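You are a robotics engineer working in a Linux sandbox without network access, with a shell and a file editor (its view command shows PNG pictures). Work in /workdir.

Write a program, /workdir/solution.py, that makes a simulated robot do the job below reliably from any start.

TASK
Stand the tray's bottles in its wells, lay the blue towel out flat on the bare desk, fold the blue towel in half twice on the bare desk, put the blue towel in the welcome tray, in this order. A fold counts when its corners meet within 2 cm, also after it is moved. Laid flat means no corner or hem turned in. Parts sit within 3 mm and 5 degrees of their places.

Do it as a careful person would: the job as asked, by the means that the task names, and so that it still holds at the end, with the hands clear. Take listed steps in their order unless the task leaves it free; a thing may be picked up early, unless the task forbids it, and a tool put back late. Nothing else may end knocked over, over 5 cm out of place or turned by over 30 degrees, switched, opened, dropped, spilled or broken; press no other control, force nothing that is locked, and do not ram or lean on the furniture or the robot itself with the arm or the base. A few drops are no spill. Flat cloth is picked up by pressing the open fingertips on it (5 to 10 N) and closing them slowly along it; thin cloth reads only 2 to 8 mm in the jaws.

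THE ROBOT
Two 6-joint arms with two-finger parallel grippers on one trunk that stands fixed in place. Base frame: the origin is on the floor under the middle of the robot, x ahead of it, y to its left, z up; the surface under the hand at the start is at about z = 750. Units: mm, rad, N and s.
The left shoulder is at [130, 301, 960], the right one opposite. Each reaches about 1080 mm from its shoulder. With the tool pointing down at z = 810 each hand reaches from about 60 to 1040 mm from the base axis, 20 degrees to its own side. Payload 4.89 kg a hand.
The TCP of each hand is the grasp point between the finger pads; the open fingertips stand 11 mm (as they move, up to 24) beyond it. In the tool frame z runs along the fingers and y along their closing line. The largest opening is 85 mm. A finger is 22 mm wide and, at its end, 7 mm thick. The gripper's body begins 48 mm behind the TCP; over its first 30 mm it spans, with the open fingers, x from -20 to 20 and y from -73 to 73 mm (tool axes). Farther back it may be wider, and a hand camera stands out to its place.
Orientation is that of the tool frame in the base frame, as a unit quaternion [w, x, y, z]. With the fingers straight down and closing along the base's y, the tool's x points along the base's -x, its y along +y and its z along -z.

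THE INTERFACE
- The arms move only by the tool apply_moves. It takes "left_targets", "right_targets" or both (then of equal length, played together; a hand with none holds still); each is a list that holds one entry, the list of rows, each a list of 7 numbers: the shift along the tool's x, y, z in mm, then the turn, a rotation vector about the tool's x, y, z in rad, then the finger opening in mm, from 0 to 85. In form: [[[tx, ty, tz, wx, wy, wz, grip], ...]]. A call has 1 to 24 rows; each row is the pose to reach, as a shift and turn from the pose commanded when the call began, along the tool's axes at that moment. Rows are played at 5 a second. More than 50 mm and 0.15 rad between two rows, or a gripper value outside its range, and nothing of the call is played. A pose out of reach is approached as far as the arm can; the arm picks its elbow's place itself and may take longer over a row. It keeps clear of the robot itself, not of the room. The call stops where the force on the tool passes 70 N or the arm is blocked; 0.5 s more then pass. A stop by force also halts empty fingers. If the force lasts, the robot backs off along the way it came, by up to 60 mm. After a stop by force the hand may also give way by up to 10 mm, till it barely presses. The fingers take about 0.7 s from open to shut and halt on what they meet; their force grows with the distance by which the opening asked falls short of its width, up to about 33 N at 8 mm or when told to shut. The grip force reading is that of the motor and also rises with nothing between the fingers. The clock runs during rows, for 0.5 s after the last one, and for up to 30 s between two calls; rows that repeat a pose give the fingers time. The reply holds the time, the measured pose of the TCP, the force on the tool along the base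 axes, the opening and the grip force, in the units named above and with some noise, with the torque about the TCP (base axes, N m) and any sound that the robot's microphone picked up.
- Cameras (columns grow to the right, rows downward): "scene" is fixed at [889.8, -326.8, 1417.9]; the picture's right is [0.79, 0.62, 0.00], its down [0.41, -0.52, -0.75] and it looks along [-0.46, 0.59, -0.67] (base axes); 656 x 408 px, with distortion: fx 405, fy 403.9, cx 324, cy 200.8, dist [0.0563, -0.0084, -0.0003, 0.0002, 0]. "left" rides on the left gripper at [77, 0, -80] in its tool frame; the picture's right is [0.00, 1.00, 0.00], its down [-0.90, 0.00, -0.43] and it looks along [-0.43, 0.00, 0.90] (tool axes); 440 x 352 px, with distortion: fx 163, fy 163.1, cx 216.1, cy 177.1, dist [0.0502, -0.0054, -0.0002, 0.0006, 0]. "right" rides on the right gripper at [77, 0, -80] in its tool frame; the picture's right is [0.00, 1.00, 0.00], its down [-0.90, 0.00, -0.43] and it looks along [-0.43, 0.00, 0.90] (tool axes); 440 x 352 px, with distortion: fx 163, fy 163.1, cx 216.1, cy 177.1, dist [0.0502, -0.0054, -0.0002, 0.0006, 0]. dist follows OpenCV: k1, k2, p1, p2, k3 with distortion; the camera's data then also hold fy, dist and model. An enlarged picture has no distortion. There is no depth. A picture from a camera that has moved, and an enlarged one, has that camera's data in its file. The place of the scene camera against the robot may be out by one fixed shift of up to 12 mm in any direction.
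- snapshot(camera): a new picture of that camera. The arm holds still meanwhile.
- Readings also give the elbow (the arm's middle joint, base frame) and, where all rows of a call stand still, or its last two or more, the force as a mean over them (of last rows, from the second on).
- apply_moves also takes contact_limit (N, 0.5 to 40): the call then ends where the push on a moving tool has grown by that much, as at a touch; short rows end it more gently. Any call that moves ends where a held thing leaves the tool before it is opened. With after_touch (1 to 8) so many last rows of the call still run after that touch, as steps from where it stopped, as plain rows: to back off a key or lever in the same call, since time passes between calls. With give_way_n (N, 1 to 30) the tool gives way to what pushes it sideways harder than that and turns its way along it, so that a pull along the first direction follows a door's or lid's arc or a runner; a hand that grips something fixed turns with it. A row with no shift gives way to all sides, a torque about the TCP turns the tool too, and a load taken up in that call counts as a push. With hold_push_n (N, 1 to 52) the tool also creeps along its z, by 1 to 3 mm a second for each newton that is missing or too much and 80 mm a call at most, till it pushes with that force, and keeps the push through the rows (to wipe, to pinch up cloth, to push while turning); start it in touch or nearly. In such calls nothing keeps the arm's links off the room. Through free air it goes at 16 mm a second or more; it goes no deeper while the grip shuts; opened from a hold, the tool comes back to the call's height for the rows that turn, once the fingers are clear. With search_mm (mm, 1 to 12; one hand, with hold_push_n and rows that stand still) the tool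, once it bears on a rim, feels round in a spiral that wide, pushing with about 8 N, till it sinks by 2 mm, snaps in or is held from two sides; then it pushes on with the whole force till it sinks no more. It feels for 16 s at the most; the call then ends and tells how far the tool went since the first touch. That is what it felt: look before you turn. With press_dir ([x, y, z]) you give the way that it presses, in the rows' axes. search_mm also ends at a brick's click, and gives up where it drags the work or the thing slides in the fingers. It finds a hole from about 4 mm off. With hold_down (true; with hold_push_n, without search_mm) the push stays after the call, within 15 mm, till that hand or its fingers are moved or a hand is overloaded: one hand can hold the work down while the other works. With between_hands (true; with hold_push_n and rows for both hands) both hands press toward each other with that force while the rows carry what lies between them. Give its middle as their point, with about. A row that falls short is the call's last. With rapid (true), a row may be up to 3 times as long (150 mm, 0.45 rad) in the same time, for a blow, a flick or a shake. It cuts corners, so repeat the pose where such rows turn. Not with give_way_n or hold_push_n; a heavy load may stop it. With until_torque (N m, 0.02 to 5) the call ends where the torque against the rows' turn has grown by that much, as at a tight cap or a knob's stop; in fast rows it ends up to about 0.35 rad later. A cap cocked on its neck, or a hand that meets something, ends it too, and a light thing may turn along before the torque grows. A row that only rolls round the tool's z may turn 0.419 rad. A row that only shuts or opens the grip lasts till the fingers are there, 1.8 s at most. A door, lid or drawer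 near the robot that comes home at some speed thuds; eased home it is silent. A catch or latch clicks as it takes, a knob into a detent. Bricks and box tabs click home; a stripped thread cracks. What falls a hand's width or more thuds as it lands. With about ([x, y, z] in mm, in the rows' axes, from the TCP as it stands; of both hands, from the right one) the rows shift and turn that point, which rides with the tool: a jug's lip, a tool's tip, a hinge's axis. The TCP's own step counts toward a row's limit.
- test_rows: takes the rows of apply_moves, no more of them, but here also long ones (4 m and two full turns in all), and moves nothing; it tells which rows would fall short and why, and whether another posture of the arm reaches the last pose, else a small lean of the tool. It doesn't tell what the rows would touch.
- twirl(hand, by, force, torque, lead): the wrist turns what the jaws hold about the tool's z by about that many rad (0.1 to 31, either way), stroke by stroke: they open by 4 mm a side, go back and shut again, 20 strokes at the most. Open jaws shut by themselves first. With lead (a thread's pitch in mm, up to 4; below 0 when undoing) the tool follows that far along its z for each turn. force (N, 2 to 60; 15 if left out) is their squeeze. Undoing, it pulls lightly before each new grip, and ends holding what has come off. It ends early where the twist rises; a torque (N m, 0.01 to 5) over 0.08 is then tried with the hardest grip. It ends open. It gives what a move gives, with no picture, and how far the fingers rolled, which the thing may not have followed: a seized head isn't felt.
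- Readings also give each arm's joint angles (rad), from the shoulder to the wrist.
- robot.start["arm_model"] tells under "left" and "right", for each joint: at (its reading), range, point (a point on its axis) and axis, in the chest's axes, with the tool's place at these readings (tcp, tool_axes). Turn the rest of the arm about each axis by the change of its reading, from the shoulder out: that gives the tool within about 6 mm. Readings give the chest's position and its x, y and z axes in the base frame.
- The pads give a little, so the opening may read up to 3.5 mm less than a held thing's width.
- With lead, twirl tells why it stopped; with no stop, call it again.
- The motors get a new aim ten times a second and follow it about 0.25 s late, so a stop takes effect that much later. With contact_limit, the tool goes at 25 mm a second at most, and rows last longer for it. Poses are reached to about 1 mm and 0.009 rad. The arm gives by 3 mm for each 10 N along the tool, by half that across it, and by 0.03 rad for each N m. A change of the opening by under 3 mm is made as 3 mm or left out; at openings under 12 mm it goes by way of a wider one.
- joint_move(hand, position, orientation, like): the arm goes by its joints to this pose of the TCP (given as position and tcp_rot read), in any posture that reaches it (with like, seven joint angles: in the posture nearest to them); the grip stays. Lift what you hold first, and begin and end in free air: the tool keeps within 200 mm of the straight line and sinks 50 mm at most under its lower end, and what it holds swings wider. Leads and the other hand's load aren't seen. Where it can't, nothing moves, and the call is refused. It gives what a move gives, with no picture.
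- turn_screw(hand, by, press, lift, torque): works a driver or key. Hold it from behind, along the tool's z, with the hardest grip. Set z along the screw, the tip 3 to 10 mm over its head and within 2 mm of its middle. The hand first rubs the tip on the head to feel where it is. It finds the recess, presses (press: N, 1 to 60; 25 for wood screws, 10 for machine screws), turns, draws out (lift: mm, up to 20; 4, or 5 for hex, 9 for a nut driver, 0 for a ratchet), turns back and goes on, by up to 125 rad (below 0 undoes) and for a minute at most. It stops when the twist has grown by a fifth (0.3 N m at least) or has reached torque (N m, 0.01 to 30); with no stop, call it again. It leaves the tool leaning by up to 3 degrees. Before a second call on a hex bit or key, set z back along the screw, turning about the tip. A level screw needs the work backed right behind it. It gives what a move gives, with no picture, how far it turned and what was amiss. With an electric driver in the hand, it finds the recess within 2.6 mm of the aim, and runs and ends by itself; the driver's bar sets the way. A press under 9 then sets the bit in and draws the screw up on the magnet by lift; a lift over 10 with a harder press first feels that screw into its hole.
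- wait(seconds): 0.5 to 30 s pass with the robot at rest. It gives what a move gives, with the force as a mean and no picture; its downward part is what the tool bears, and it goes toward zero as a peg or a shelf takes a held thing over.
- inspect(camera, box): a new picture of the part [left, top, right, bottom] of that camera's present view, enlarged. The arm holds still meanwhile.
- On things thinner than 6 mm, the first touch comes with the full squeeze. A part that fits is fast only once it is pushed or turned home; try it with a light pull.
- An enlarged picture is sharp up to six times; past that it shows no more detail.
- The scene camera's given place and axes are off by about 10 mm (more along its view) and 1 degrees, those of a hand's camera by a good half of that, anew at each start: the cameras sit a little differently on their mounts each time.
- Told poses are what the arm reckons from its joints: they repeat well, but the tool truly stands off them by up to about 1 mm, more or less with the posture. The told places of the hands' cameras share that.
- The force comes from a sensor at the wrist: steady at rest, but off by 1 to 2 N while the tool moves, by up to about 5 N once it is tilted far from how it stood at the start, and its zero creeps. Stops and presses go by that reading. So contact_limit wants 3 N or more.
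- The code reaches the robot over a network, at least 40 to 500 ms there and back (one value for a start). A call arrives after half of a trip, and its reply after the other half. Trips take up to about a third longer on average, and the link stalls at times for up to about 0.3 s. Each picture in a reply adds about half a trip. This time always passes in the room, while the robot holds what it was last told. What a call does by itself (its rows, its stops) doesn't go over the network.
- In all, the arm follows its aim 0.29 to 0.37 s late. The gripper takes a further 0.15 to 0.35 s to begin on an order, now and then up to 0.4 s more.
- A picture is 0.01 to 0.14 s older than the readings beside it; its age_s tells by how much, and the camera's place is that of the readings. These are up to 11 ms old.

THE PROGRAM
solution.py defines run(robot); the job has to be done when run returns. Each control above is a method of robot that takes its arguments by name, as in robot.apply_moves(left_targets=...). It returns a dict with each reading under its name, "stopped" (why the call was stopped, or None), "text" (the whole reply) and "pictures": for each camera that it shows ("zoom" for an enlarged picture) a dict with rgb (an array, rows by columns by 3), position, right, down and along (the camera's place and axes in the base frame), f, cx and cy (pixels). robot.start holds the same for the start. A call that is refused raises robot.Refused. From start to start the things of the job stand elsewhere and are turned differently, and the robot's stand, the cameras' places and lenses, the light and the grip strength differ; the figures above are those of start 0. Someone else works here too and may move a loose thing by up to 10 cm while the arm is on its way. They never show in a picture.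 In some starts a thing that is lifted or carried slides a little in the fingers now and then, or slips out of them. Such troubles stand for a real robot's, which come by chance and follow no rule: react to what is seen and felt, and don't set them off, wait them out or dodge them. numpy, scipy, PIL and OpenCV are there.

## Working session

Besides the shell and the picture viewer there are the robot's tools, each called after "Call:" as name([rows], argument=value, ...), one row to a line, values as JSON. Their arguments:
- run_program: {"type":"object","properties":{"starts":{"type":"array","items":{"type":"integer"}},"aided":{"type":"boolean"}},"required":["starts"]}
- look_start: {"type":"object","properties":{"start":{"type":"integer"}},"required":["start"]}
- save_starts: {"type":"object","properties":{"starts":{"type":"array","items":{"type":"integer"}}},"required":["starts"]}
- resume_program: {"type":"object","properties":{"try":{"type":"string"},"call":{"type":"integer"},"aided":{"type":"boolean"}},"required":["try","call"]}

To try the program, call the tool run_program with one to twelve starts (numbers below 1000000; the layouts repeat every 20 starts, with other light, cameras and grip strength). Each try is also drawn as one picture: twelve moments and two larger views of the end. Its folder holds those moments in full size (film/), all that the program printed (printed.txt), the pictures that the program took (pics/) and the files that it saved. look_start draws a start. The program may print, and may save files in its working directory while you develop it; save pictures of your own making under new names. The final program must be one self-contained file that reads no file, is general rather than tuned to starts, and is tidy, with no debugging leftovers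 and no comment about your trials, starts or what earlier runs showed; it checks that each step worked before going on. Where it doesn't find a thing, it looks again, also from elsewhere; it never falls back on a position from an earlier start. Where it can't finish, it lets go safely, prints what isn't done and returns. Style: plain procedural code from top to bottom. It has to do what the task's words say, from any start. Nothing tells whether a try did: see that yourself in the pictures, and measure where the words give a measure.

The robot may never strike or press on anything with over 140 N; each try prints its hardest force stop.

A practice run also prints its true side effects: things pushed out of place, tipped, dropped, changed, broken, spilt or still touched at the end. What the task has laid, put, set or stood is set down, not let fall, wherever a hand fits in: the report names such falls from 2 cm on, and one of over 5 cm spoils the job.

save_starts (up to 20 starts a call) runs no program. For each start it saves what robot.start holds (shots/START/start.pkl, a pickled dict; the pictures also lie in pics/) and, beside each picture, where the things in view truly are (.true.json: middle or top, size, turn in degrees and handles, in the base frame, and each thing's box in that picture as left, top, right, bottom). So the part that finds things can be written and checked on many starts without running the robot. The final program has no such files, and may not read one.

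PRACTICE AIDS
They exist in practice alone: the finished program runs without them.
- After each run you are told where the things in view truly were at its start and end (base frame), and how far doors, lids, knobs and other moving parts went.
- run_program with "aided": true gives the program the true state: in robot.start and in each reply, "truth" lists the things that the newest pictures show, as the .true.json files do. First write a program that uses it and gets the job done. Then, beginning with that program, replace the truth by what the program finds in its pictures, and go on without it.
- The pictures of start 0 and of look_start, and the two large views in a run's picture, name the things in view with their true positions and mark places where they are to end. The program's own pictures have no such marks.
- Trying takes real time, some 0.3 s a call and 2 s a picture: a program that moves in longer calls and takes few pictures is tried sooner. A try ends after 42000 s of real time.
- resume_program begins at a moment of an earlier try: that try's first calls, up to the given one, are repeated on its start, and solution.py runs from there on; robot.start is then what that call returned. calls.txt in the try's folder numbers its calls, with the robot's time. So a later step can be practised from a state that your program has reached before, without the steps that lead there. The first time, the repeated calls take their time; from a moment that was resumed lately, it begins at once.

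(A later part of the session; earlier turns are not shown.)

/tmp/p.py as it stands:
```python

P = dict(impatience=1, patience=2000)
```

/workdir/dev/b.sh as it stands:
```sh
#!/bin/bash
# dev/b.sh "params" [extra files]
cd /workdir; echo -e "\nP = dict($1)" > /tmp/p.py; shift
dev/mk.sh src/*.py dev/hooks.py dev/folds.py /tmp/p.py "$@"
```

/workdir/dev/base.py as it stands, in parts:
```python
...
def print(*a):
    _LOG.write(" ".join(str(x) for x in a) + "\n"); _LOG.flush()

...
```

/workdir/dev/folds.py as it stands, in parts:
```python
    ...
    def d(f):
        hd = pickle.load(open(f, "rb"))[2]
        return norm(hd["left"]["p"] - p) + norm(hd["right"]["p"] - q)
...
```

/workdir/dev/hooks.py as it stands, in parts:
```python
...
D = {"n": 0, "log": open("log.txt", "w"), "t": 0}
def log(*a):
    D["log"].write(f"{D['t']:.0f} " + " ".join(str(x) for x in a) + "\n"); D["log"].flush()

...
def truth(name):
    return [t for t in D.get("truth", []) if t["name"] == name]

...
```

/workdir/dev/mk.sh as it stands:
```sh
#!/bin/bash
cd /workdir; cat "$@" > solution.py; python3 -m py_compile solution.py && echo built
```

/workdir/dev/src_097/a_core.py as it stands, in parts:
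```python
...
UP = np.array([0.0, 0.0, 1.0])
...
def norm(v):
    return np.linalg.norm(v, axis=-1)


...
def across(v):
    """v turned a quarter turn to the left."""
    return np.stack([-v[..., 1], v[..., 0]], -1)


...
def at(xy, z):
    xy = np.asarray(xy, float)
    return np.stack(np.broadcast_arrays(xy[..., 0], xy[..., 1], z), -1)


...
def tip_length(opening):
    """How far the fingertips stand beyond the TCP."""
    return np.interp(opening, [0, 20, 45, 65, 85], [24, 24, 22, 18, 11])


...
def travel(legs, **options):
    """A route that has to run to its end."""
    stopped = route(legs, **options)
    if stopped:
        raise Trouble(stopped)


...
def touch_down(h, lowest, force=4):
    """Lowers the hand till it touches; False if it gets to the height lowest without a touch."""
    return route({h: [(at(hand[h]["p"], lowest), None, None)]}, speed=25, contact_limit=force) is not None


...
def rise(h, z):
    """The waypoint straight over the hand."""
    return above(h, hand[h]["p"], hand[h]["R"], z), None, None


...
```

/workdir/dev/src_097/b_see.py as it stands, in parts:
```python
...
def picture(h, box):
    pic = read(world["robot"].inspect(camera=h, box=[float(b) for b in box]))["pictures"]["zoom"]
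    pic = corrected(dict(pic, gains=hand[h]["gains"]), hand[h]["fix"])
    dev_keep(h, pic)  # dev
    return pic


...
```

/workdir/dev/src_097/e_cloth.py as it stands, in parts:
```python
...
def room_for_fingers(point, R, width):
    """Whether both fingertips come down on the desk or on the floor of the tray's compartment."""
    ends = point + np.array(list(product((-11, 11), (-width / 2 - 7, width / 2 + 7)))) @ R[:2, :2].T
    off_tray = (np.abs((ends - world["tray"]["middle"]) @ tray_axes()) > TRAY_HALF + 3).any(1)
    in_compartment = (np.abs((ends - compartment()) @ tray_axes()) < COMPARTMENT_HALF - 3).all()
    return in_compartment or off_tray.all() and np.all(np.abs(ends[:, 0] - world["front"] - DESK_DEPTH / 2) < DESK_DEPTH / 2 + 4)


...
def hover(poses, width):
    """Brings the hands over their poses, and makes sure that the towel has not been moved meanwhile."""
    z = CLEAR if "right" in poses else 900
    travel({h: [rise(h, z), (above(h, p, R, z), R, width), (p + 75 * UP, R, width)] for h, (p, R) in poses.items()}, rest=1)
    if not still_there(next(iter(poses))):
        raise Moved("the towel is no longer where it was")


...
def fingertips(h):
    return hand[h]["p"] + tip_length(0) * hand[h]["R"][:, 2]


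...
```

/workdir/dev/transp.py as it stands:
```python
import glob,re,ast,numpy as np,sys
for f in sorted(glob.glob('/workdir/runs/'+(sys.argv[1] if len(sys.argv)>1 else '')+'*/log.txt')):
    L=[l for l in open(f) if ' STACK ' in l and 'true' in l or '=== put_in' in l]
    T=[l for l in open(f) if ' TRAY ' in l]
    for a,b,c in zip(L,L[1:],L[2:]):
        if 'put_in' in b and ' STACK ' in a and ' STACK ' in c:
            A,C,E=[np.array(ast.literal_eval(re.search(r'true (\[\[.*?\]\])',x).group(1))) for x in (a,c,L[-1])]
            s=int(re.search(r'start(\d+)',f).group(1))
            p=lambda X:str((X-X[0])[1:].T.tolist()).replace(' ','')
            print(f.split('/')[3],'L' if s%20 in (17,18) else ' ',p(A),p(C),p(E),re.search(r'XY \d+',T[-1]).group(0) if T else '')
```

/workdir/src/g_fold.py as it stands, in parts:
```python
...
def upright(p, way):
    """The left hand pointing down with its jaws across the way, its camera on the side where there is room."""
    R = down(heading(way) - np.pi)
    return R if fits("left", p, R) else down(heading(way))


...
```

```bash
cd /workdir; python3 dev/transp.py 099; for d in runs/099_*; do echo $d $(grep -c " spread " $d/log.txt) spreads; grep -E "FOLD1| STACK |stroked|SETBACK" $d/log.txt | grep -v "XY [34][09][0-9]" | sed -e 's/call.*top-bottom//' -e 's/ l\[.*o=8[45].[0-9]//' | tr -d ',' | cut -c1-110; done
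```

```text
099_start421   [[-4,2,-5],[-8,-2,-5]] [[-3,-17,-31],[-9,-7,-12]] [[4,3,-10],[-6,2,-2]] XY 16
099_start422   [[-4,-9,-7],[-6,-7,-5]] [[-1,-16,-22],[-6,-4,-7]] [[12,1,-2],[-1,2,0]] XY 16
099_start425   [[-4,0,-1],[-3,-3,2]] [[-2,-3,-20],[-3,-4,-8]] [[5,5,-2],[2,2,2]] XY 12
099_start427   [[-6,-4,-14],[-15,-11,-11]] [[-6,-21,-39],[-13,-10,-20]] [[-1,0,-10],[-10,1,-7]] XY 16
099_start429   [[-2,-2,3],[-5,-6,1]] [[-2,-3,-18],[-4,-4,-1]] [[2,2,-4],[-3,-2,4]] XY 9
099_start430   [[-3,-3,-6],[-6,-2,-5]] [[-1,-9,-21],[-5,0,-7]] [[3,4,-7],[-4,6,0]] XY 13
099_start433   [[-5,-2,-4],[-9,-6,-6]] [[-3,-1,-16],[-8,-6,-11]] [[1,14,2],[-3,7,5]] XY 16
099_start437 L [[-4,-4,-9],[-8,-6,-4]] [[-15,7,-36],[2,-2,-3]] [[10,11,6],[0,6,6]] XY 12
099_start437 L [[-1,1,-5],[-7,-8,-6]] [[3,-1,-18],[-3,2,-5]] [[10,11,6],[0,6,6]] XY 12
099_start438 L [[-4,-6,-6],[-12,-16,-8]] [[5,2,-19],[-10,-8,-9]] [[14,15,-5],[-7,-5,-6]] XY 20
099_start439   [[2,10,-1],[-5,9,3]] [[1,-2,-18],[-4,7,-1]] [[4,4,0],[-3,8,3]] XY 10
099_start457 L [[-4,-4,-2],[-6,-4,3]] [[6,-4,-22],[2,5,0]] [[11,12,1],[3,10,8]] XY 16
099_start458 L [[-2,-3,-4],[-8,-8,-8]] [[3,-5,-24],[-6,0,-7]] [[9,10,-4],[-3,3,0]] XY 16
runs/099_start421 10 spreads
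1076 FOLD1  [-4 -11] [-3 -9] z [3 5 6 10]
1111 STACK [-18 7] true [[6 8] [2 0] [-3 -2] [-18 6]] z [3 5 19 24] XY 24 3D 32
1142 STACK [-5 1] true [[4 7] [1 -1] [-5 -3] [-6 0]] z [3 6 16 23] XY 13 3D 23
1172 STACK [-5 3] true [[6 7] [2 -2] [4 1] [-5 1]] z [3 6 18 23] XY 13 3D 24
1206 STACK [1 3] true [[5 7] [1 -1] [7 5] [0 2]] z [3 4 17 23] XY 9 3D 21
1283 STACK [-24 -5] true [[4 7] [1 -2] [-13 0] [-27 -5]] z [3 7 17 20] XY 33 3D 37
1294 stroked [-7. 24.] 0.0 [0.7 -3.3 1.8]
1303 STACK [-7 1] true [[0 3] [4 -3] [3 5] [-10 1]] z [3 8 17 21] XY 14 3D 21
runs/099_start422 2 spreads
367 FOLD1  [0 -8] [-3 -6] z [3 3 7 8]
403 STACK [-21 8] true [[4 4] [1 -1] [-6 -1] [-19 7]] z [3 7 21 28] XY 23 3D 34
438 STACK [-1 2] true [[6 6] [2 0] [-3 -1] [-1 1]] z [3 5 17 25] XY 11 3D 24
515 STACK [-18 -2] true [[2 5] [1 -1] [-14 1] [-20 -2]] z [3 8 18 22] XY 23 3D 30
525 stroked [-7. 24.] 0.0 [1.4 -3.0 1.8]
534 STACK [-8 0] true [[-7 0] [5 -1] [-6 2] [-9 0]] z [3 7 18 23] XY 14 3D 21
runs/099_start425 5 spreads
328 FOLD1  [2 -8] [-1 14] z [3 3 8 9]
333 SETBACK the corners of the first fold do not meet
581 FOLD1  [-1 -6] [-3 -4] z [3 3 8 8]
615 STACK [-22 2] true [[0 -1] [-4 -4] [-1 -2] [-19 1]] z [3 8 18 29] XY 19 3D 32
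648 STACK [-1 2] true [[0 -1] [-4 -4] [0 -4] [-1 1]] z [3 6 16 24] XY 7 3D 21
716 STACK [-18 -9] true [[1 0] [-1 -3] [-2 -4] [-19 -8]] z [3 8 18 23] XY 22 3D 29
725 stroked [-13.  21.] 0.0 [0.6 -2.1 1.9]
734 STACK [-4 0] true [[-3 -2] [2 0] [2 0] [-5 0]] z [3 8 17 23] XY 7 3D 20
runs/099_start427 10 spreads
498 FOLD1  [-3 -2] [-2 -8] z [3 3 6 10]
533 SETBACK the second fold is askew
735 FOLD1  [-10 12] [9 12] z [3 3 5 11]
755 SETBACK the jaws did not catch both layers
1072 FOLD1  [-8 4] [-6 -15] z [3 3 9 9]
1106 STACK [-25 -4] true [[9 12] [2 -2] [-26 -5] [-3 0]] z [3 10 21 22] XY 39 3D 43
1137 STACK [-7 6] true [[10 13] [3 -2] [-1 1] [-7 6]] z [3 10 19 23] XY 19 3D 27
1166 STACK [-4 2] true [[9 13] [3 -2] [5 2] [-5 2]] z [3 10 18 23] XY 18 3D 27
1242 STACK [-27 -9] true [[10 11] [4 -2] [-11 1] [-29 -9]] z [6 11 18 20] XY 44 3D 46
1253 stroked [-10.  23.] 0.0 [0.5 -3.6 3.6]
1262 STACK [-10 -2] true [[6 8] [6 -2] [4 8] [-12 -2]] z [6 12 17 22] XY 21 3D 26
1272 stroked [-5. 13.] 0.0 [0.0 -2.3 1.8]
1281 STACK [-3 1] true [[6 7] [5 -3] [6 8] [-4 0]] z [5 12 19 22] XY 13 3D 21
runs/099_start429 9 spreads
848 FOLD1  [0 -3] [-2 -5] z [3 3 8 9]
886 STACK [-20 0] true [[0 -2] [-2 -7] [-1 -7] [-18 -2]] z [3 10 17 28] XY 18 3D 31
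918 STACK [3 2] true [[0 -1] [-2 -6] [-2 -7] [3 0]] z [3 9 15 24] XY 9 3D 21
1000 STACK [-15 -2] true [[1 -2] [-1 -6] [-2 -6] [-17 -3]] z [3 9 18 23] XY 18 3D 27
1011 stroked [-9. 23.] 0.0 [-0.2 -0.9 1.5]
1021 STACK [-4 5] true [[1 0] [3 -3] [3 -2] [-3 4]] z [3 9 18 24] XY 9 3D 22
runs/099_start430 1 spreads
260 FOLD1  [-1 -7] [-2 -6] z [3 4 8 8]
294 STACK [-17 12] true [[5 5] [1 -2] [1 3] [-15 11]] z [4 8 17 28] XY 20 3D 31
326 STACK [0 1] true [[6 5] [3 -1] [3 3] [0 0]] z [4 8 16 23] XY 8 3D 21
393 STACK [-14 -2] true [[5 5] [4 0] [-4 5] [-16 -2]] z [4 9 16 20] XY 22 3D 27
402 stroked [-8. 24.] 0.0 [2.1 -1.6 -0.3]
410 STACK [-5 3] true [[-1 3] [2 -1] [3 9] [-8 3]] z [3 8 16 20] XY 13 3D 18
runs/099_start433 10 spreads
314 FOLD1  [3 -9] [3 13] z [3 4 9 10]
318 SETBACK the corners of the first fold do not meet
573 FOLD1  [-9 4] [-8 -11] z [3 3 10 11]
578 SETBACK the corners of the first fold do not meet
822 FOLD1  [-3 -9] [-4 -9] z [3 3 11 12]
856 STACK [-21 10] true [[7 7] [3 -1] [5 2] [-17 10]] z [3 11 18 30] XY 24 3D 36
884 STACK [-5 -4] true [[0 1] [-5 -8] [-2 -5] [-4 -5]] z [3 10 16 27] XY 10 3D 25
950 STACK [-14 -10] true [[1 1] [-2 -7] [0 -5] [-15 -10]] z [3 10 16 22] XY 19 3D 27
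960 stroked [-16.  19.] 0.0 [1.0 -1.2 2.5]
968 STACK [-6 -5] true [[-9 -9] [-8 -12] [5 -2] [-7 -4]] z [3 10 12 22] XY 16 3D 20
runs/099_start437 13 spreads
995 FOLD1  [-2 -3] [-2 -8] z [3 3 7 9]
1032 STACK [-15 1] true [[6 6] [3 -2] [1 0] [-15 0]] z [3 7 16 23] XY 21 3D 29
1066 STACK [-2 3] true [[6 6] [2 -2] [2 0] [-3 2]] z [3 6 15 22] XY 10 3D 21
1148 STACK [-35 -5] true [[0 -3] [-15 -1] [7 -5] [-36 -6]] z [5 16 19 21] XY 43 3D 43
1159 stroked [-7. 24.] 0.0 [0.6 -2.4 3.6]
1168 STACK [-15 1] true [[-1 -5] [6 -5] [0 3] [-16 0]] z [3 20 22 22] XY 23 3D 25
1178 stroked [-4. 24.] 0.0 [0.6 -1.2 2.3]
1187 STACK [-10 2] true [[1 -8] [9 -5] [-8 0] [6 3]] z [4 26 27 33] XY 17 3D 31
1197 stroked [ 1. 18.] 0.0 [-0.5 -3.2 2.0]
1201 SETBACK the towel lies on the tray's rim
1450 FOLD1  [0 -5] [-2 -6] z [3 3 8 14]
1485 STACK [-20 -2] true [[2 0] [0 -6] [2 -8] [-16 -3]] z [3 12 18 28] XY 18 3D 31
1515 STACK [11 12] true [[8 6] [7 -1] [8 -2] [12 12]] z [3 11 17 24] XY 15 3D 22
1544 STACK [-5 -4] true [[2 0] [1 -7] [3 -8] [-3 -6]] z [3 12 18 26] XY 8 3D 24
1625 STACK [-16 -4] true [[2 0] [5 -3] [1 2] [-16 -5]] z [3 12 17 23] XY 20 3D 27
1635 stroked [-10.  23.] 0.0 [0.6 -1.8 2.6]
1644 STACK [-1 4] true [[-6 -3] [4 -3] [5 3] [0 3]] z [3 11 16 25] XY 13 3D 24
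runs/099_start438 1 spreads
306 FOLD1  [-2 -11] [-4 -12] z [3 6 7 14]
341 STACK [-20 3] true [[7 10] [3 -2] [1 -5] [-19 2]] z [6 7 13 24] XY 27 3D 33
370 STACK [0 3] true [[6 11] [2 -1] [0 -5] [0 3]] z [5 7 12 24] XY 17 3D 21
442 STACK [-20 2] true [[-2 10] [3 0] [0 2] [-21 1]] z [3 8 14 21] XY 24 3D 28
452 stroked [-4. 25.] 0.0 [0.6 -2.1 2.2]
460 STACK [-15 0] true [[-12 5] [2 -2] [3 0] [-17 -1]] z [3 8 14 21] XY 19 3D 23
runs/099_start439 4 spreads
417 FOLD1  [5 -5] [4 -4] z [3 3 9 16]
449 STACK [-4 9] true [[0 4] [2 -1] [11 9] [-4 9]] z [3 8 14 24] XY 15 3D 22
476 STACK [-1 6] true [[-1 4] [1 -1] [9 13] [-2 7]] z [3 8 14 22] XY 16 3D 19
545 STACK [-14 1] true [[1 4] [2 0] [-1 11] [-17 3]] z [3 9 14 21] XY 19 3D 25
553 stroked [-4. 23.] 0.0 [1.2 -2.5 2.1]
561 STACK [-1 5] true [[-2 3] [2 0] [2 11] [-2 6]] z [3 9 14 21] XY 11 3D 18
runs/099_start457 2 spreads
363 FOLD1  [-2 -5] [-4 -7] z [3 4 8 9]
400 STACK [-26 -1] true [[1 0] [-3 -7] [-4 -5] [-24 -1]] z [5 9 17 27] XY 25 3D 33
431 STACK [5 9] true [[7 5] [3 -1] [3 1] [5 8]] z [5 9 15 24] XY 9 3D 19
513 STACK [-24 -3] true [[-3 -5] [3 -3] [-7 0] [-25 -5]] z [4 9 17 23] XY 28 3D 31
529 stroked [-10.  23.] 0.0 [0.9 -2.5 2.2]
538 STACK [-4 3] true [[-6 -6] [5 -3] [6 4] [-5 2]] z [3 8 14 22] XY 16 3D 21
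runs/099_start458 2 spreads
362 FOLD1  [1 -9] [-2 -9] z [3 3 7 7]
402 STACK [-16 9] true [[3 8] [1 -1] [-1 0] [-14 8]] z [3 8 17 29] XY 18 3D 31
439 STACK [0 1] true [[4 8] [2 0] [1 0] [0 0]] z [3 9 17 25] XY 9 3D 24
522 STACK [-23 -2] true [[-1 5] [2 -1] [-6 5] [-25 -2]] z [3 8 16 20] XY 27 3D 30
534 stroked [-7. 24.] 0.0 [0.3 -1.9 3.6]
543 STACK [-8 2] true [[-6 3] [3 0] [4 6] [-10 3]] z [3 8 14 21] XY 15 3D 19
```

```bash
cd /workdir && cp -r src dev/src_099 && cat > dev/pat.py <<'E'

def pat_corner(corner, way, floor):
    A = np.c_[way, across(way)]
    def state(tag):
        c = np.array(truth("blue towel")[0]["own_corners"])
        if tag == "start": D["order"] = np.argsort(c[:, 2])
        c = c[D["order"]]
        log("PAT", floor, tag, np.c_[(c[:, :2] - c[0, :2]) @ A, c[:, 2] - c[0, 2]][1:].round(1).tolist(), ((corner - c[3, :2]) @ A).round(1).tolist())
    state("start")
    outs = P["pats"]
    spots = [at(corner + A @ out[:2], floor + 20 + tip_length(0)) for out in outs]
    R = upright(spots[-1] - 10 * UP, way)
    hover({"left": (spots[0], R)}, 0)
    for out, spot in zip(outs, spots):
        while not room_for_fingers(spot[:2], R, 0) and norm(spot[:2] - corner) < 15:
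            spot = spot - at(way, 0)
        travel({"left": [rise("left", spot[2] + 15), (spot + 15 * UP, None, None)]}, speed=100)
        touch_down("left", floor + 15, out[2])
        f, z = D["last"]["left_force"][2], fingertips("left")[2] - floor
        travel({"left": [rise("left", spot[2] + 30)]}, speed=100, rest=2)
        picture("left", [60, 100, 380, 351])
        state(f"{out[0]},{out[1]},{out[2]}:{f},{z:.1f}")
E
dev/b.sh "impatience=1, patience=900, pats=[(-6,9,14),(0,0,14),(3.5,-5,14)]" dev/pat.py
```

```text
built
```

Call:
run_program(starts=[440,442,443,444,446,448,451,452,455,456,477,478], aided=true)

```text
start 440: the program ran to its end; ended at 539 s after 242 calls; force stops 0; side effects: none; picture: runs/100_start440/film.png
truly, at the start (base frame, mm): welcome tray middle [592.0, 103.0, 764.0], turned -86.0 degrees; mouthwash bottle middle [565.0, 206.0, 798.0], turned -86.0 degrees; mouthwash bottle middle [615.0, 138.0, 798.0], turned -86.0 degrees; mouthwash bottle middle [580.0, 63.0, 798.0], turned -86.0 degrees; blue towel middle [641.0, 472.0, 771.0], its own corners [[656.0, 516.0, 753.0], [717.0, 399.0, 753.0], [638.0, 362.0, 753.0], [549.0, 562.0, 753.0]], 29% lying open; bare desk top [665.0, 294.0, 750.0], turned -90.0 degrees; welcome tray top [590.0, 136.0, 756.0], turned -86.0 degrees; white box middle [863.0, 50.0, 825.0], turned -93.0 degrees
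truly, at the end (base frame, mm): welcome tray middle [592.0, 103.0, 764.0], turned -86.0 degrees; mouthwash bottle middle [538.0, -33.0, 798.0], turned -80.0 degrees; mouthwash bottle middle [603.0, -29.0, 798.0], turned -81.0 degrees; mouthwash bottle middle [666.0, -24.0, 798.0], turned -94.0 degrees; blue towel middle [589.0, 154.0, 768.0], its own corners [[646.0, 255.0, 759.0], [655.0, 248.0, 774.0], [645.0, 256.0, 771.0], [646.0, 264.0, 765.0]], 27% lying open; bare desk top [665.0, 294.0, 750.0], turned -90.0 degrees; welcome tray top [590.0, 136.0, 756.0], turned -86.0 degrees; white box middle [863.0, 50.0, 825.0], turned -93.0 degrees
Done.

start 442: the program ran to its end; ended at 531 s after 257 calls; force stops 0; side effects: none; picture: runs/100_start442/film.png
truly, at the start (base frame, mm): welcome tray middle [623.0, 103.0, 764.0], turned -93.0 degrees; mouthwash bottle middle [609.0, 209.0, 798.0], turned -93.0 degrees; mouthwash bottle middle [650.0, 135.0, 798.0], turned -93.0 degrees; mouthwash bottle middle [606.0, 65.0, 798.0], turned -93.0 degrees; blue towel middle [659.0, 470.0, 771.0], its own corners [[663.0, 517.0, 753.0], [739.0, 413.0, 753.0], [665.0, 345.0, 756.0], [552.0, 554.0, 753.0]], 30% lying open; bare desk top [715.0, 294.0, 750.0], turned -90.0 degrees; welcome tray top [625.0, 136.0, 756.0], turned -93.0 degrees; white box middle [913.0, 50.0, 825.0], turned -93.0 degrees
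truly, at the end (base frame, mm): welcome tray middle [624.0, 103.0, 764.0], turned -93.0 degrees; mouthwash bottle middle [553.0, -25.0, 798.0], turned -98.0 degrees; mouthwash bottle middle [617.0, -29.0, 798.0], turned -97.0 degrees; mouthwash bottle middle [680.0, -32.0, 798.0], turned -103.0 degrees; blue towel middle [627.0, 155.0, 769.0], its own corners [[698.0, 249.0, 759.0], [702.0, 242.0, 775.0], [691.0, 243.0, 771.0], [701.0, 256.0, 765.0]], 26% lying open; bare desk top [715.0, 294.0, 750.0], turned -90.0 degrees; welcome tray top [625.0, 136.0, 756.0], turned -93.0 degrees; white box middle [913.0, 50.0, 825.0], turned -93.0 degrees
Done.

start 443: the program ran to its end; ended at 532 s after 240 calls; force stops 0; side effects: none; picture: runs/100_start443/film.png
truly, at the start (base frame, mm): welcome tray middle [647.0, 2.0, 764.0], turned -94.0 degrees; mouthwash bottle middle [633.0, 108.0, 798.0], turned -94.0 degrees; mouthwash bottle middle [673.0, 34.0, 798.0], turned -94.0 degrees; mouthwash bottle middle [629.0, -36.0, 798.0], turned -94.0 degrees; blue towel middle [664.0, 366.0, 770.0], its own corners [[672.0, 411.0, 753.0], [738.0, 304.0, 753.0], [665.0, 242.0, 761.0], [562.0, 442.0, 753.0]], 30% lying open; bare desk top [715.0, 194.0, 750.0], turned -90.0 degrees; welcome tray top [649.0, 35.0, 756.0], turned -94.0 degrees
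truly, at the end (base frame, mm): welcome tray middle [646.0, 2.0, 764.0], turned -94.0 degrees; mouthwash bottle middle [574.0, -126.0, 798.0], turned -99.0 degrees; mouthwash bottle middle [638.0, -129.0, 798.0], turned -86.0 degrees; mouthwash bottle middle [703.0, -133.0, 798.0], turned -99.0 degrees; blue towel middle [649.0, 50.0, 768.0], its own corners [[716.0, 142.0, 759.0], [722.0, 139.0, 775.0], [712.0, 151.0, 772.0], [717.0, 151.0, 764.0]], 25% lying open; bare desk top [715.0, 194.0, 750.0], turned -90.0 degrees; welcome tray top [649.0, 35.0, 756.0], turned -94.0 degrees; white box middle [912.0, -50.0, 825.0], turned -93.0 degrees
Done.

start 444: the program ran to its end; ended at 566 s after 238 calls; force stops 0; side effects: none; picture: runs/100_start444/film.png
truly, at the start (base frame, mm): welcome tray middle [575.0, 53.0, 764.0], turned -89.0 degrees; mouthwash bottle middle [552.0, 158.0, 798.0], turned -89.0 degrees; mouthwash bottle middle [599.0, 87.0, 798.0], turned -89.0 degrees; mouthwash bottle middle [561.0, 14.0, 798.0], turned -89.0 degrees; blue towel middle [635.0, 427.0, 771.0], its own corners [[638.0, 474.0, 753.0], [706.0, 362.0, 753.0], [641.0, 311.0, 754.0], [526.0, 510.0, 753.0]], 28% lying open; bare desk top [665.0, 244.0, 750.0], turned -90.0 degrees; welcome tray top [574.0, 86.0, 756.0], turned -89.0 degrees; white box middle [862.0, 0.0, 825.0], turned -93.0 degrees
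truly, at the end (base frame, mm): welcome tray middle [575.0, 53.0, 764.0], turned -89.0 degrees; mouthwash bottle middle [514.0, -80.0, 798.0], turned -88.0 degrees; mouthwash bottle middle [579.0, -79.0, 798.0], turned -87.0 degrees; mouthwash bottle middle [642.0, -77.0, 798.0], turned -98.0 degrees; blue towel middle [575.0, 102.0, 768.0], its own corners [[639.0, 199.0, 759.0], [646.0, 193.0, 774.0], [636.0, 200.0, 771.0], [636.0, 211.0, 762.0]], 27% lying open; bare desk top [665.0, 244.0, 750.0], turned -90.0 degrees; welcome tray top [574.0, 86.0, 756.0], turned -89.0 degrees; white box middle [862.0, 0.0, 825.0], turned -93.0 degrees
Done.

start 446: the program ran to its end; ended at 953 s after 432 calls; force stops 0; side effects: none; picture: runs/100_start446/film.png
truly, at the start (base frame, mm): welcome tray middle [629.0, 148.0, 764.0], turned -84.0 degrees; mouthwash bottle middle [598.0, 250.0, 798.0], turned -84.0 degrees; mouthwash bottle middle [650.0, 183.0, 798.0], turned -84.0 degrees; mouthwash bottle middle [618.0, 107.0, 798.0], turned -84.0 degrees; blue towel middle [717.0, 511.0, 771.0], its own corners [[723.0, 557.0, 753.0], [794.0, 447.0, 753.0], [730.0, 392.0, 758.0], [614.0, 594.0, 754.0]], 29% lying open; bare desk top [715.0, 344.0, 750.0], turned -90.0 degrees; welcome tray top [625.0, 180.0, 756.0], turned -84.0 degrees
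truly, at the end (base frame, mm): welcome tray middle [629.0, 147.0, 764.0], turned -84.0 degrees; mouthwash bottle middle [580.0, 9.0, 798.0], turned -75.0 degrees; mouthwash bottle middle [643.0, 17.0, 798.0], turned -77.0 degrees; mouthwash bottle middle [706.0, 23.0, 798.0], turned -74.0 degrees; blue towel middle [629.0, 542.0, 756.0], its own corners [[687.0, 744.0, 754.0], [696.0, 347.0, 753.0], [685.0, 339.0, 759.0], [697.0, 735.0, 757.0]], 50% lying open; bare desk top [715.0, 344.0, 750.0], turned -90.0 degrees; welcome tray top [625.0, 180.0, 756.0], turned -84.0 degrees
Setback: the jaws did not catch the towel
Setback: stopped in row 1 (left hand): the held thing left the tool; the commanded pose is now the measured one
Setback: the towel slipped out of the jaws
Setback: the corners of the first fold do not meet
Setback: the towel does not lie flat
Setback: the towel does not lie flat
Setback: the towel does not lie flat
Not done: lay the towel out flat, fold the towel twice, put the towel in the tray

start 448: the program ran to its end; ended at 480 s after 239 calls; force stops 0; side effects: none; picture: runs/100_start448/film.png
truly, at the start (base frame, mm): welcome tray middle [587.0, 2.0, 764.0], turned -92.0 degrees; mouthwash bottle middle [570.0, 108.0, 798.0], turned -92.0 degrees; mouthwash bottle middle [613.0, 35.0, 798.0], turned -92.0 degrees; mouthwash bottle middle [571.0, -36.0, 798.0], turned -92.0 degrees; blue towel middle [620.0, 375.0, 772.0], its own corners [[626.0, 423.0, 753.0], [694.0, 312.0, 753.0], [633.0, 253.0, 771.0], [517.0, 467.0, 753.0]], 30% lying open; bare desk top [665.0, 194.0, 750.0], turned -90.0 degrees; welcome tray top [588.0, 35.0, 756.0], turned -92.0 degrees; white box middle [862.0, -50.0,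 825.0], turned -93.0 degrees
truly, at the end (base frame, mm): welcome tray middle [587.0, 2.0, 764.0], turned -92.0 degrees; mouthwash bottle middle [519.0, -127.0, 798.0], turned -95.0 degrees; mouthwash bottle middle [583.0, -129.0, 798.0], turned -95.0 degrees; mouthwash bottle middle [647.0, -131.0, 798.0], turned -103.0 degrees; blue towel middle [590.0, 47.0, 768.0], its own corners [[659.0, 140.0, 759.0], [657.0, 139.0, 777.0], [656.0, 146.0, 772.0], [660.0, 145.0, 765.0]], 26% lying open; bare desk top [665.0, 194.0, 750.0], turned -90.0 degrees; welcome tray top [588.0, 35.0, 756.0], turned -92.0 degrees; white box middle [862.0, -50.0, 825.0], turned -93.0 degrees
Done.

start 451: the program ran to its end; ended at 612 s after 240 calls; force stops 0; side effects: none; picture: runs/100_start451/film.png
truly, at the start (base frame, mm): welcome tray middle [497.0, -68.0, 764.0], turned -94.0 degrees; mouthwash bottle middle [484.0, 38.0, 798.0], turned -94.0 degrees; mouthwash bottle middle [524.0, -37.0, 798.0], turned -94.0 degrees; mouthwash bottle middle [479.0, -106.0, 798.0], turned -94.0 degrees; blue towel middle [510.0, 312.0, 770.0], its own corners [[518.0, 358.0, 753.0], [584.0, 251.0, 754.0], [512.0, 190.0, 762.0], [403.0, 392.0, 753.0]], 31% lying open; bare desk top [565.0, 144.0, 750.0], turned -90.0 degrees; welcome tray top [499.0, -35.0, 756.0], turned -94.0 degrees; white box middle [762.0, -100.0, 825.0], turned -93.0 degrees; small USB charger middle [904.0, -116.0, 761.0], turned -11.0 degrees; thick USB cable USB-C plug middle [927.0, -68.0, 753.0], turned -145.0 degrees; body oil bottle middle [946.0, -97.0, 764.0], turned -10.0 degrees; long USB cable USB-C plug middle [934.0, -247.0, 755.0], turned -150.0 degrees
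truly, at the end (base frame, mm): welcome tray middle [496.0, -68.0, 764.0], turned -94.0 degrees; mouthwash bottle middle [423.0, -196.0, 798.0], turned -101.0 degrees; mouthwash bottle middle [487.0, -200.0, 798.0], turned -87.0 degrees; mouthwash bottle middle [551.0, -204.0, 798.0], turned -99.0 degrees; blue towel middle [498.0, -20.0, 768.0], its own corners [[565.0, 75.0, 759.0], [569.0, 72.0, 774.0], [561.0, 77.0, 771.0], [561.0, 84.0, 759.0]], 27% lying open; bare desk top [565.0, 144.0, 750.0], turned -90.0 degrees; welcome tray top [499.0, -35.0, 756.0], turned -94.0 degrees; white box middle [762.0, -100.0, 825.0], turned -93.0 degrees
Done.

start 452: the program ran to its end; ended at 677 s after 307 calls; force stops 0; side effects: none; picture: runs/100_start452/film.png
truly, at the start (base frame, mm): welcome tray middle [568.0, 104.0, 764.0], turned -91.0 degrees; mouthwash bottle middle [549.0, 209.0, 798.0], turned -91.0 degrees; mouthwash bottle middle [593.0, 137.0, 798.0], turned -91.0 degrees; mouthwash bottle middle [552.0, 65.0, 798.0], turned -91.0 degrees; blue towel middle [591.0, 472.0, 771.0], its own corners [[595.0, 518.0, 753.0], [672.0, 414.0, 753.0], [604.0, 350.0, 756.0], [484.0, 551.0, 753.0]], 29% lying open; bare desk top [665.0, 294.0, 750.0], turned -90.0 degrees; welcome tray top [568.0, 137.0, 756.0], turned -91.0 degrees; white box middle [863.0, 50.0, 825.0], turned -93.0 degrees
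truly, at the end (base frame, mm): welcome tray middle [568.0, 104.0, 764.0], turned -91.0 degrees; mouthwash bottle middle [502.0, -28.0, 798.0], turned -93.0 degrees; mouthwash bottle middle [566.0, -28.0, 798.0], turned -93.0 degrees; mouthwash bottle middle [630.0, -28.0, 798.0], turned -101.0 degrees; blue towel middle [568.0, 152.0, 768.0], its own corners [[630.0, 248.0, 759.0], [640.0, 245.0, 774.0], [629.0, 251.0, 771.0], [630.0, 257.0, 765.0]], 26% lying open; bare desk top [665.0, 294.0, 750.0], turned -90.0 degrees; welcome tray top [568.0, 137.0, 756.0], turned -91.0 degrees; white box middle [863.0, 50.0, 825.0], turned -93.0 degrees
Setback: the corners of the first fold do not meet
Done.

start 455: the program ran to its end; ended at 513 s after 238 calls; force stops 0; side effects: none; picture: runs/100_start455/film.png
truly, at the start (base frame, mm): welcome tray middle [552.0, 69.0, 764.0], turned -93.0 degrees; mouthwash bottle middle [537.0, 175.0, 798.0], turned -93.0 degrees; mouthwash bottle middle [579.0, 101.0, 798.0], turned -93.0 degrees; mouthwash bottle middle [536.0, 31.0, 798.0], turned -93.0 degrees; blue towel middle [599.0, 383.0, 770.0], its own corners [[608.0, 431.0, 753.0], [671.0, 322.0, 754.0], [608.0, 260.0, 757.0], [505.0, 478.0, 753.0]], 31% lying open; bare desk top [615.0, 194.0, 750.0], turned -90.0 degrees; welcome tray top [554.0, 102.0, 756.0], turned -93.0 degrees; white box middle [812.0, -50.0, 825.0], turned -93.0 degrees
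truly, at the end (base frame, mm): welcome tray middle [552.0, 69.0, 764.0], turned -93.0 degrees; mouthwash bottle middle [483.0, -59.0, 798.0], turned -97.0 degrees; mouthwash bottle middle [547.0, -62.0, 798.0], turned -97.0 degrees; mouthwash bottle middle [610.0, -65.0, 798.0], turned -96.0 degrees; blue towel middle [555.0, 121.0, 768.0], its own corners [[626.0, 212.0, 759.0], [627.0, 211.0, 775.0], [619.0, 219.0, 772.0], [627.0, 222.0, 764.0]], 27% lying open; bare desk top [615.0, 194.0, 750.0], turned -90.0 degrees; welcome tray top [554.0, 102.0, 756.0], turned -93.0 degrees; white box middle [812.0, -50.0, 825.0], turned -93.0 degrees
Done.

start 456: the program ran to its end; ended at 506 s after 239 calls; force stops 0; side effects: none; picture: runs/100_start456/film.png
truly, at the start (base frame, mm): welcome tray middle [627.0, 5.0, 764.0], turned -88.0 degrees; mouthwash bottle middle [605.0, 109.0, 798.0], turned -88.0 degrees; mouthwash bottle middle [651.0, 38.0, 798.0], turned -88.0 degrees; mouthwash bottle middle [613.0, -35.0, 798.0], turned -88.0 degrees; blue towel middle [702.0, 373.0, 771.0], its own corners [[705.0, 419.0, 753.0], [773.0, 308.0, 754.0], [708.0, 256.0, 753.0], [595.0, 458.0, 753.0]], 28% lying open; bare desk top [715.0, 194.0, 750.0], turned -90.0 degrees; welcome tray top [626.0, 37.0, 756.0], turned -88.0 degrees
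truly, at the end (base frame, mm): welcome tray middle [627.0, 5.0, 764.0], turned -88.0 degrees; mouthwash bottle middle [566.0, -129.0, 798.0], turned -88.0 degrees; mouthwash bottle middle [631.0, -127.0, 798.0], turned -88.0 degrees; mouthwash bottle middle [695.0, -126.0, 798.0], turned -98.0 degrees; blue towel middle [620.0, 61.0, 768.0], its own corners [[680.0, 162.0, 761.0], [677.0, 162.0, 768.0], [684.0, 160.0, 776.0], [674.0, 156.0, 758.0]], 27% lying open; bare desk top [715.0, 194.0, 750.0], turned -90.0 degrees; welcome tray top [626.0, 38.0, 756.0], turned -88.0 degrees; white box middle [912.0, -50.0, 825.0], turned -93.0 degrees
Done.

start 477: the program ran to its end; ended at 918 s after 393 calls; force stops 0; side effects: none; picture: runs/100_start477/film.png
truly, at the start (base frame, mm): welcome tray middle [580.0, 159.0, 764.0], turned 94.0 degrees; mouthwash bottle middle [607.0, 55.0, 798.0], turned 94.0 degrees; mouthwash bottle middle [557.0, 124.0, 798.0], turned 94.0 degrees; mouthwash bottle middle [592.0, 199.0, 798.0], turned 94.0 degrees; blue towel middle [618.0, 460.0, 771.0], its own corners [[625.0, 508.0, 753.0], [696.0, 398.0, 753.0], [622.0, 340.0, 755.0], [516.0, 547.0, 753.0]], 29% lying open; bare desk top [665.0, 294.0, 750.0], turned -90.0 degrees; welcome tray top [582.0, 126.0, 756.0], turned 94.0 degrees; white box middle [863.0, 50.0, 825.0], turned -93.0 degrees
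truly, at the end (base frame, mm): welcome tray middle [580.0, 158.0, 764.0], turned 94.0 degrees; mouthwash bottle middle [508.0, 285.0, 798.0], turned 98.0 degrees; mouthwash bottle middle [571.0, 290.0, 798.0], turned 98.0 degrees; mouthwash bottle middle [634.0, 294.0, 798.0], turned 86.0 degrees; blue towel middle [625.0, 609.0, 755.0], its own corners [[482.0, 416.0, 753.0], [496.0, 813.0, 754.0], [706.0, 800.0, 760.0], [703.0, 409.0, 758.0]], 84% lying open; bare desk top [665.0, 294.0, 750.0], turned -90.0 degrees; welcome tray top [582.0, 126.0, 756.0], turned 94.0 degrees
Setback: a hand fell short
Setback: the towel's corners do not meet
Setback: stopped in row 3 (right hand): the held thing left the tool; the commanded pose is now the measured one
Setback: a hand fell short
Setback: the towel does not lie flat
Setback: the towel does not lie flat
Not done: lay the towel out flat, fold the towel twice, put the towel in the tray

start 478: the program ran to its end; ended at 449 s after 219 calls; force stops 0; side effects: none; picture: runs/100_start478/film.png
truly, at the start (base frame, mm): welcome tray middle [558.0, -6.0, 764.0], turned 93.0 degrees; mouthwash bottle middle [583.0, -110.0, 798.0], turned 93.0 degrees; mouthwash bottle middle [534.0, -40.0, 798.0], turned 93.0 degrees; mouthwash bottle middle [571.0, 34.0, 798.0], turned 93.0 degrees; blue towel middle [585.0, 377.0, 771.0], its own corners [[588.0, 424.0, 753.0], [656.0, 312.0, 753.0], [591.0, 261.0, 754.0], [476.0, 460.0, 753.0]], 28% lying open; bare desk top [615.0, 194.0, 750.0], turned -90.0 degrees; welcome tray top [559.0, -39.0, 756.0], turned 93.0 degrees; white box middle [812.0, -50.0, 825.0], turned -93.0 degrees
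truly, at the end (base frame, mm): welcome tray middle [558.0, -6.0, 764.0], turned 93.0 degrees; mouthwash bottle middle [487.0, 122.0, 798.0], turned 97.0 degrees; mouthwash bottle middle [551.0, 126.0, 798.0], turned 99.0 degrees; mouthwash bottle middle [615.0, 129.0, 798.0], turned 84.0 degrees; blue towel middle [561.0, -20.0, 770.0], its own corners [[616.0, 72.0, 759.0], [633.0, 68.0, 773.0], [628.0, 84.0, 768.0], [626.0, 86.0, 763.0]], 26% lying open; bare desk top [615.0, 194.0, 750.0], turned -90.0 degrees; welcome tray top [559.0, -39.0, 756.0], turned 93.0 degrees; white box middle [812.0, -50.0, 825.0], turned -93.0 degrees
Done.
```

```bash
cd /workdir; cat > dev/pats.py <<'E'
import sys,glob,re,ast,numpy as np
np.set_printoptions(precision=1,suppress=True,linewidth=200)
G={750:[],756:[]}
for f in sorted(glob.glob(f'/workdir/runs/{sys.argv[1]}*/log.txt')):
    for l in open(f):
        m=re.search(r'PAT (\d+).0 (\S+) (\[\[.*\]\])',l)
        if not m: continue
        if m.group(2)=='start': G[int(m.group(1))].append([f.split('/')[3]])
        G[int(m.group(1))][-1].append(np.r_[np.zeros((1,3)),ast.literal_eval(m.group(3))])
for k,g in G.items():
    n=max(map(len,g)); g=[s for s in g if len(s)==n]
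    A=np.array([s[1:] for s in g]); d=A[:,:,:,None]-A[:,:,None]
    xy=np.linalg.norm(d[...,:2],axis=-1).max((2,3)); d3=np.linalg.norm(d,axis=-1).max((2,3))
    for s,a,x,y in zip(g,A,xy,d3): print(k,s[0][4:],str(a[:,3].round().astype(int).tolist()).replace(' ',''),x.round(),y)
    print('mean top',A[:,:,3].mean(0).round(1).tolist(),'third',A[:,:,2].mean(0).round(1).tolist(),'second',A[:,:,1].mean(0).round(1).tolist(),'XY',xy.mean(0),'3D',d3.mean(0),(d3<20).mean(0))
E
python3 dev/pats.py 100; grep -E "SHORT|SETBACK|STACK|FOLD1|trouble|STOP" runs/100_start477/log.txt | cut -c1-330; grep -E -A1 "FOLD1" runs/100_start4{46,52}/log.txt | sed 's/call.*top-bottom//' | cut -c1-150
```

```text
750 start440 [[-2,-5,22],[-2,-6,21],[-3,-8,19],[-3,-12,16]] [ 6.  7.  9. 12.] [22.7 21.9 20.8 20.2]
750 start442 [[-10,-4,20],[-11,-5,20],[-12,-9,17],[-12,-11,14]] [11. 13. 15. 16.] [22.9 23.6 22.6 21.5]
750 start443 [[-4,-4,22],[-3,-5,21],[-4,-7,19],[-6,-13,16]] [ 6.  6.  8. 14.] [22.7 21.8 20.6 21.2]
750 start444 [[-3,-1,21],[-4,-1,21],[-4,-3,19],[-3,-7,17]] [5. 6. 5. 8.] [21.2 21.4 19.7 18.6]
750 start448 [[-1,1,22],[-2,1,22],[-2,-1,20],[-2,-4,19]] [5. 6. 4. 5.] [22.  22.1 20.1 19.5]
750 start451 [[-5,-4,20],[-4,-5,19],[-4,-8,18],[-4,-13,17]] [ 6.  6.  9. 14.] [21.  20.  20.1 21.7]
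750 start452 [[-2,-6,21],[-3,-7,21],[-2,-9,19],[-3,-14,16]] [ 7.  8.  9. 14.] [21.9 22.3 21.1 21.4]
750 start455 [[-4,-5,20],[-4,-6,20],[-3,-7,18],[-6,-12,15]] [ 6.  7.  8. 13.] [21.  21.3 19.5 19.9]
750 start456 [[-5,-8,19],[-4,-8,18],[-4,-10,18],[-4,-14,17]] [11. 12. 12. 15.] [21.2 20.1 21.  22.4]
750 start477 [[-3,-1,20],[-2,-2,21],[-2,-4,19],[-1,-7,19]] [ 9.  9. 10. 11.] [20.2 21.2 19.5 20.3]
750 start478 [[-6,-5,19],[-6,-6,19],[-7,-12,17],[-7,-15,15]] [18. 18. 18. 19.] [20.5 20.8 22.  22.4]
mean top [[-4.2, -3.7, 20.5], [-4.3, -4.5, 20.3], [-4.5, -7.0, 18.5], [-4.7, -11.0, 16.5]] third [[-1.3, -5.5, 12.5], [-1.3, -6.0, 12.3], [-1.0, -6.4, 11.8], [-0.8, -7.4, 11.6]] second [[-1.1, -6.4, 5.3], [-0.9, -6.8, 5.1], [-1.2, -6.6, 4.9], [-1.5, -7.3, 4.7]] XY [ 8.3  8.8  9.7 12.8] 3D [21.6 21.5 20.6 20.8] [0.  0.  0.3 0.3]
756 start440 [[-7,-2,17],[-6,-3,17],[-7,-5,17],[-8,-8,15]] [16. 14. 16. 18.] [19.5 18.4 19.3 20.4]
756 start442 [[-4,1,18],[-5,1,17],[-6,-1,17],[-7,-4,16]] [16. 14. 15. 16.] [18.5 17.7 18.1 17.9]
756 start443 [[-4,0,18],[-3,-1,17],[-3,-3,17],[-3,-6,16]] [14. 13. 14. 16.] [18.4 17.3 17.8 17.4]
756 start444 [[-5,1,19],[-5,0,18],[-6,-1,18],[-6,-7,15]] [17. 17. 18. 21.] [22.  22.  22.8 23.8]
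756 start448 [[-1,3,19],[-1,3,19],[-1,3,19],[-1,2,18]] [8. 8. 7. 7.] [19.3 19.3 19.3 18.1]
756 start451 [[-4,1,19],[-4,0,19],[-3,-1,18],[-3,-4,15]] [13. 13. 12. 14.] [19.4 19.9 18.4 20.8]
756 start452 [[-4,-2,19],[-3,-3,18],[-3,-5,17],[-4,-10,15]] [13. 13. 14. 16.] [19.5 18.5 18.  18.3]
756 start455 [[-1,2,18],[-1,1,18],[-1,2,18],[-1,-1,16]] [11. 11. 11. 11.] [18.1 18.1 18.1 16.3]
756 start456 [[-2,-4,18],[0,-3,17],[2,-4,18],[3,-10,18]] [ 9.  8.  8. 11.] [18.5 17.3 18.5 21. ]
756 start478 [[-6,-5,17],[-5,-7,17],[-4,-8,16],[-4,-17,14]] [19. 18. 17. 19.] [23.1 22.2 21.  22.4]
mean top [[-3.8, -0.4, 18.2], [-3.4, -1.2, 17.7], [-3.3, -2.3, 17.5], [-3.5, -6.5, 15.8]] third [[4.2, 1.3, 12.5], [4.3, 1.0, 11.9], [4.2, 1.2, 12.0], [4.1, 1.3, 11.8]] second [[8.7, -2.4, 5.7], [8.7, -2.4, 4.9], [8.9, -2.3, 5.1], [8.9, -1.9, 4.4]] XY [13.6 13.  13.2 14.9] 3D [19.6 19.1 19.1 19.6] [0.8 0.8 0.8 0.5]
88 SHORT l[34,249,1079]o=85.2 r[197,-80,857]o=45.6 t: 88.1 | left_position: [471.0, 621.7, 1078.8] | left_tcp_rot: [0.002, 0.002, 1.0, 0.002] | left_force: [0.2, 0.0, 0.2] | left_mean force: [0.16, -0.06, 0.07] | left_wrist_torque: [0.0, 0.03, -0.01] | left_opening: 85.2 | left_gripper_force: 0.1 | left_joint angles: [-0.754, -0
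88 SETBACK a hand fell short l[34,249,1079]o=85.2 r[197,-80,857]o=45.6
374 FOLD1 call 168 len 401 widths [150, 149, 143] sides [402, 140, 406, 148] area 0.501 top-bottom [-3, -7] [0, -4] z [3, 3, 14, 15]
378 STACK [-2, -2] true [[-1, 0], [-396, -4], [-399, -11], [-1, -4]] z [3, 3, 14, 15] XY 398 3D 398
408 STACK [-17, 2] true [[3, 4], [3, -1], [3, -5], [-17, 1]] z [3, 9, 17, 26] XY 21 3D 31
436 STACK [3, 6] true [[5, 7], [5, 2], [4, -2], [2, 6]] z [3, 9, 14, 23] XY 9 3D 20
517 STACK [-19, -5] true [[-3, 0], [3, -2], [3, -1], [-21, -5]] z [3, 10, 17, 22] XY 25 3D 27
535 STACK [-14, -6] true [[-20, -11], [-6, -9], [4, -2], [-15, -6]] z [3, 9, 13, 23] XY 25 3D 27
535 SETBACK the towel's corners do not meet l[190,-141,884]o=85.2 r[-38,-974,1061]o=85.2
577 STOP stopped in row 3 (right hand): the held thing left the tool; the commanded pose is now the measured one l[71,-159,853]o=6.0 r[195,-321,852]o=0.0
577 trouble stopped in row 3 (right hand): the held thing left the tool; the commanded pose is now the measured one l[71,-159,853]o=6.0 r[195,-321,852]o=0.0
704 SHORT l[35,336,929]o=4.4 r[171,-2,922]o=2.0 t: 703.9 | left_position: [472.0, 710.1, 928.6] | left_tcp_rot: [0.002, 0.797, -0.604, 0.002] | left_force: [0.7, -1.0, -0.9] | left_mean force: [0.78, -0.86, -1.02] | left_wrist_torque: [0.11, 0.07, 0.06] | left_opening: 4.4 | left_gripper_force: 21.7 | left_joint angles: [-0.885,
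704 trouble a hand fell short l[35,336,929]o=4.4 r[171,-2,922]o=2.0
706 STOP stopped in row 5 (right hand): the held thing left the tool; the commanded pose is now the measured one l[110,336,988]o=4.4 r[187,13,982]o=0.0
909 SETBACK the towel does not lie flat l[230,219,1070]o=84.8 r[-38,-975,1060]o=85.2
914 SETBACK the towel does not lie flat l[230,220,1070]o=85.2 r[-37,-974,1060]o=50.4
runs/100_start446/log.txt:924 FOLD1  [-8, 11] [-9, -10] z [3, 4, 7, 9]
runs/100_start446/log.txt-924 size [409. 153.] 0.99
--
runs/100_start452/log.txt:310 FOLD1  [0, -7] [2, 12] z [3, 4, 9, 15]
runs/100_start452/log.txt-310 size [406. 153.] 0.98
--
runs/100_start452/log.txt:478 FOLD1  [-1, -7] [2, -7] z [3, 3, 7, 10]
runs/100_start452/log.txt-478 size [402. 160.] 1.0
```

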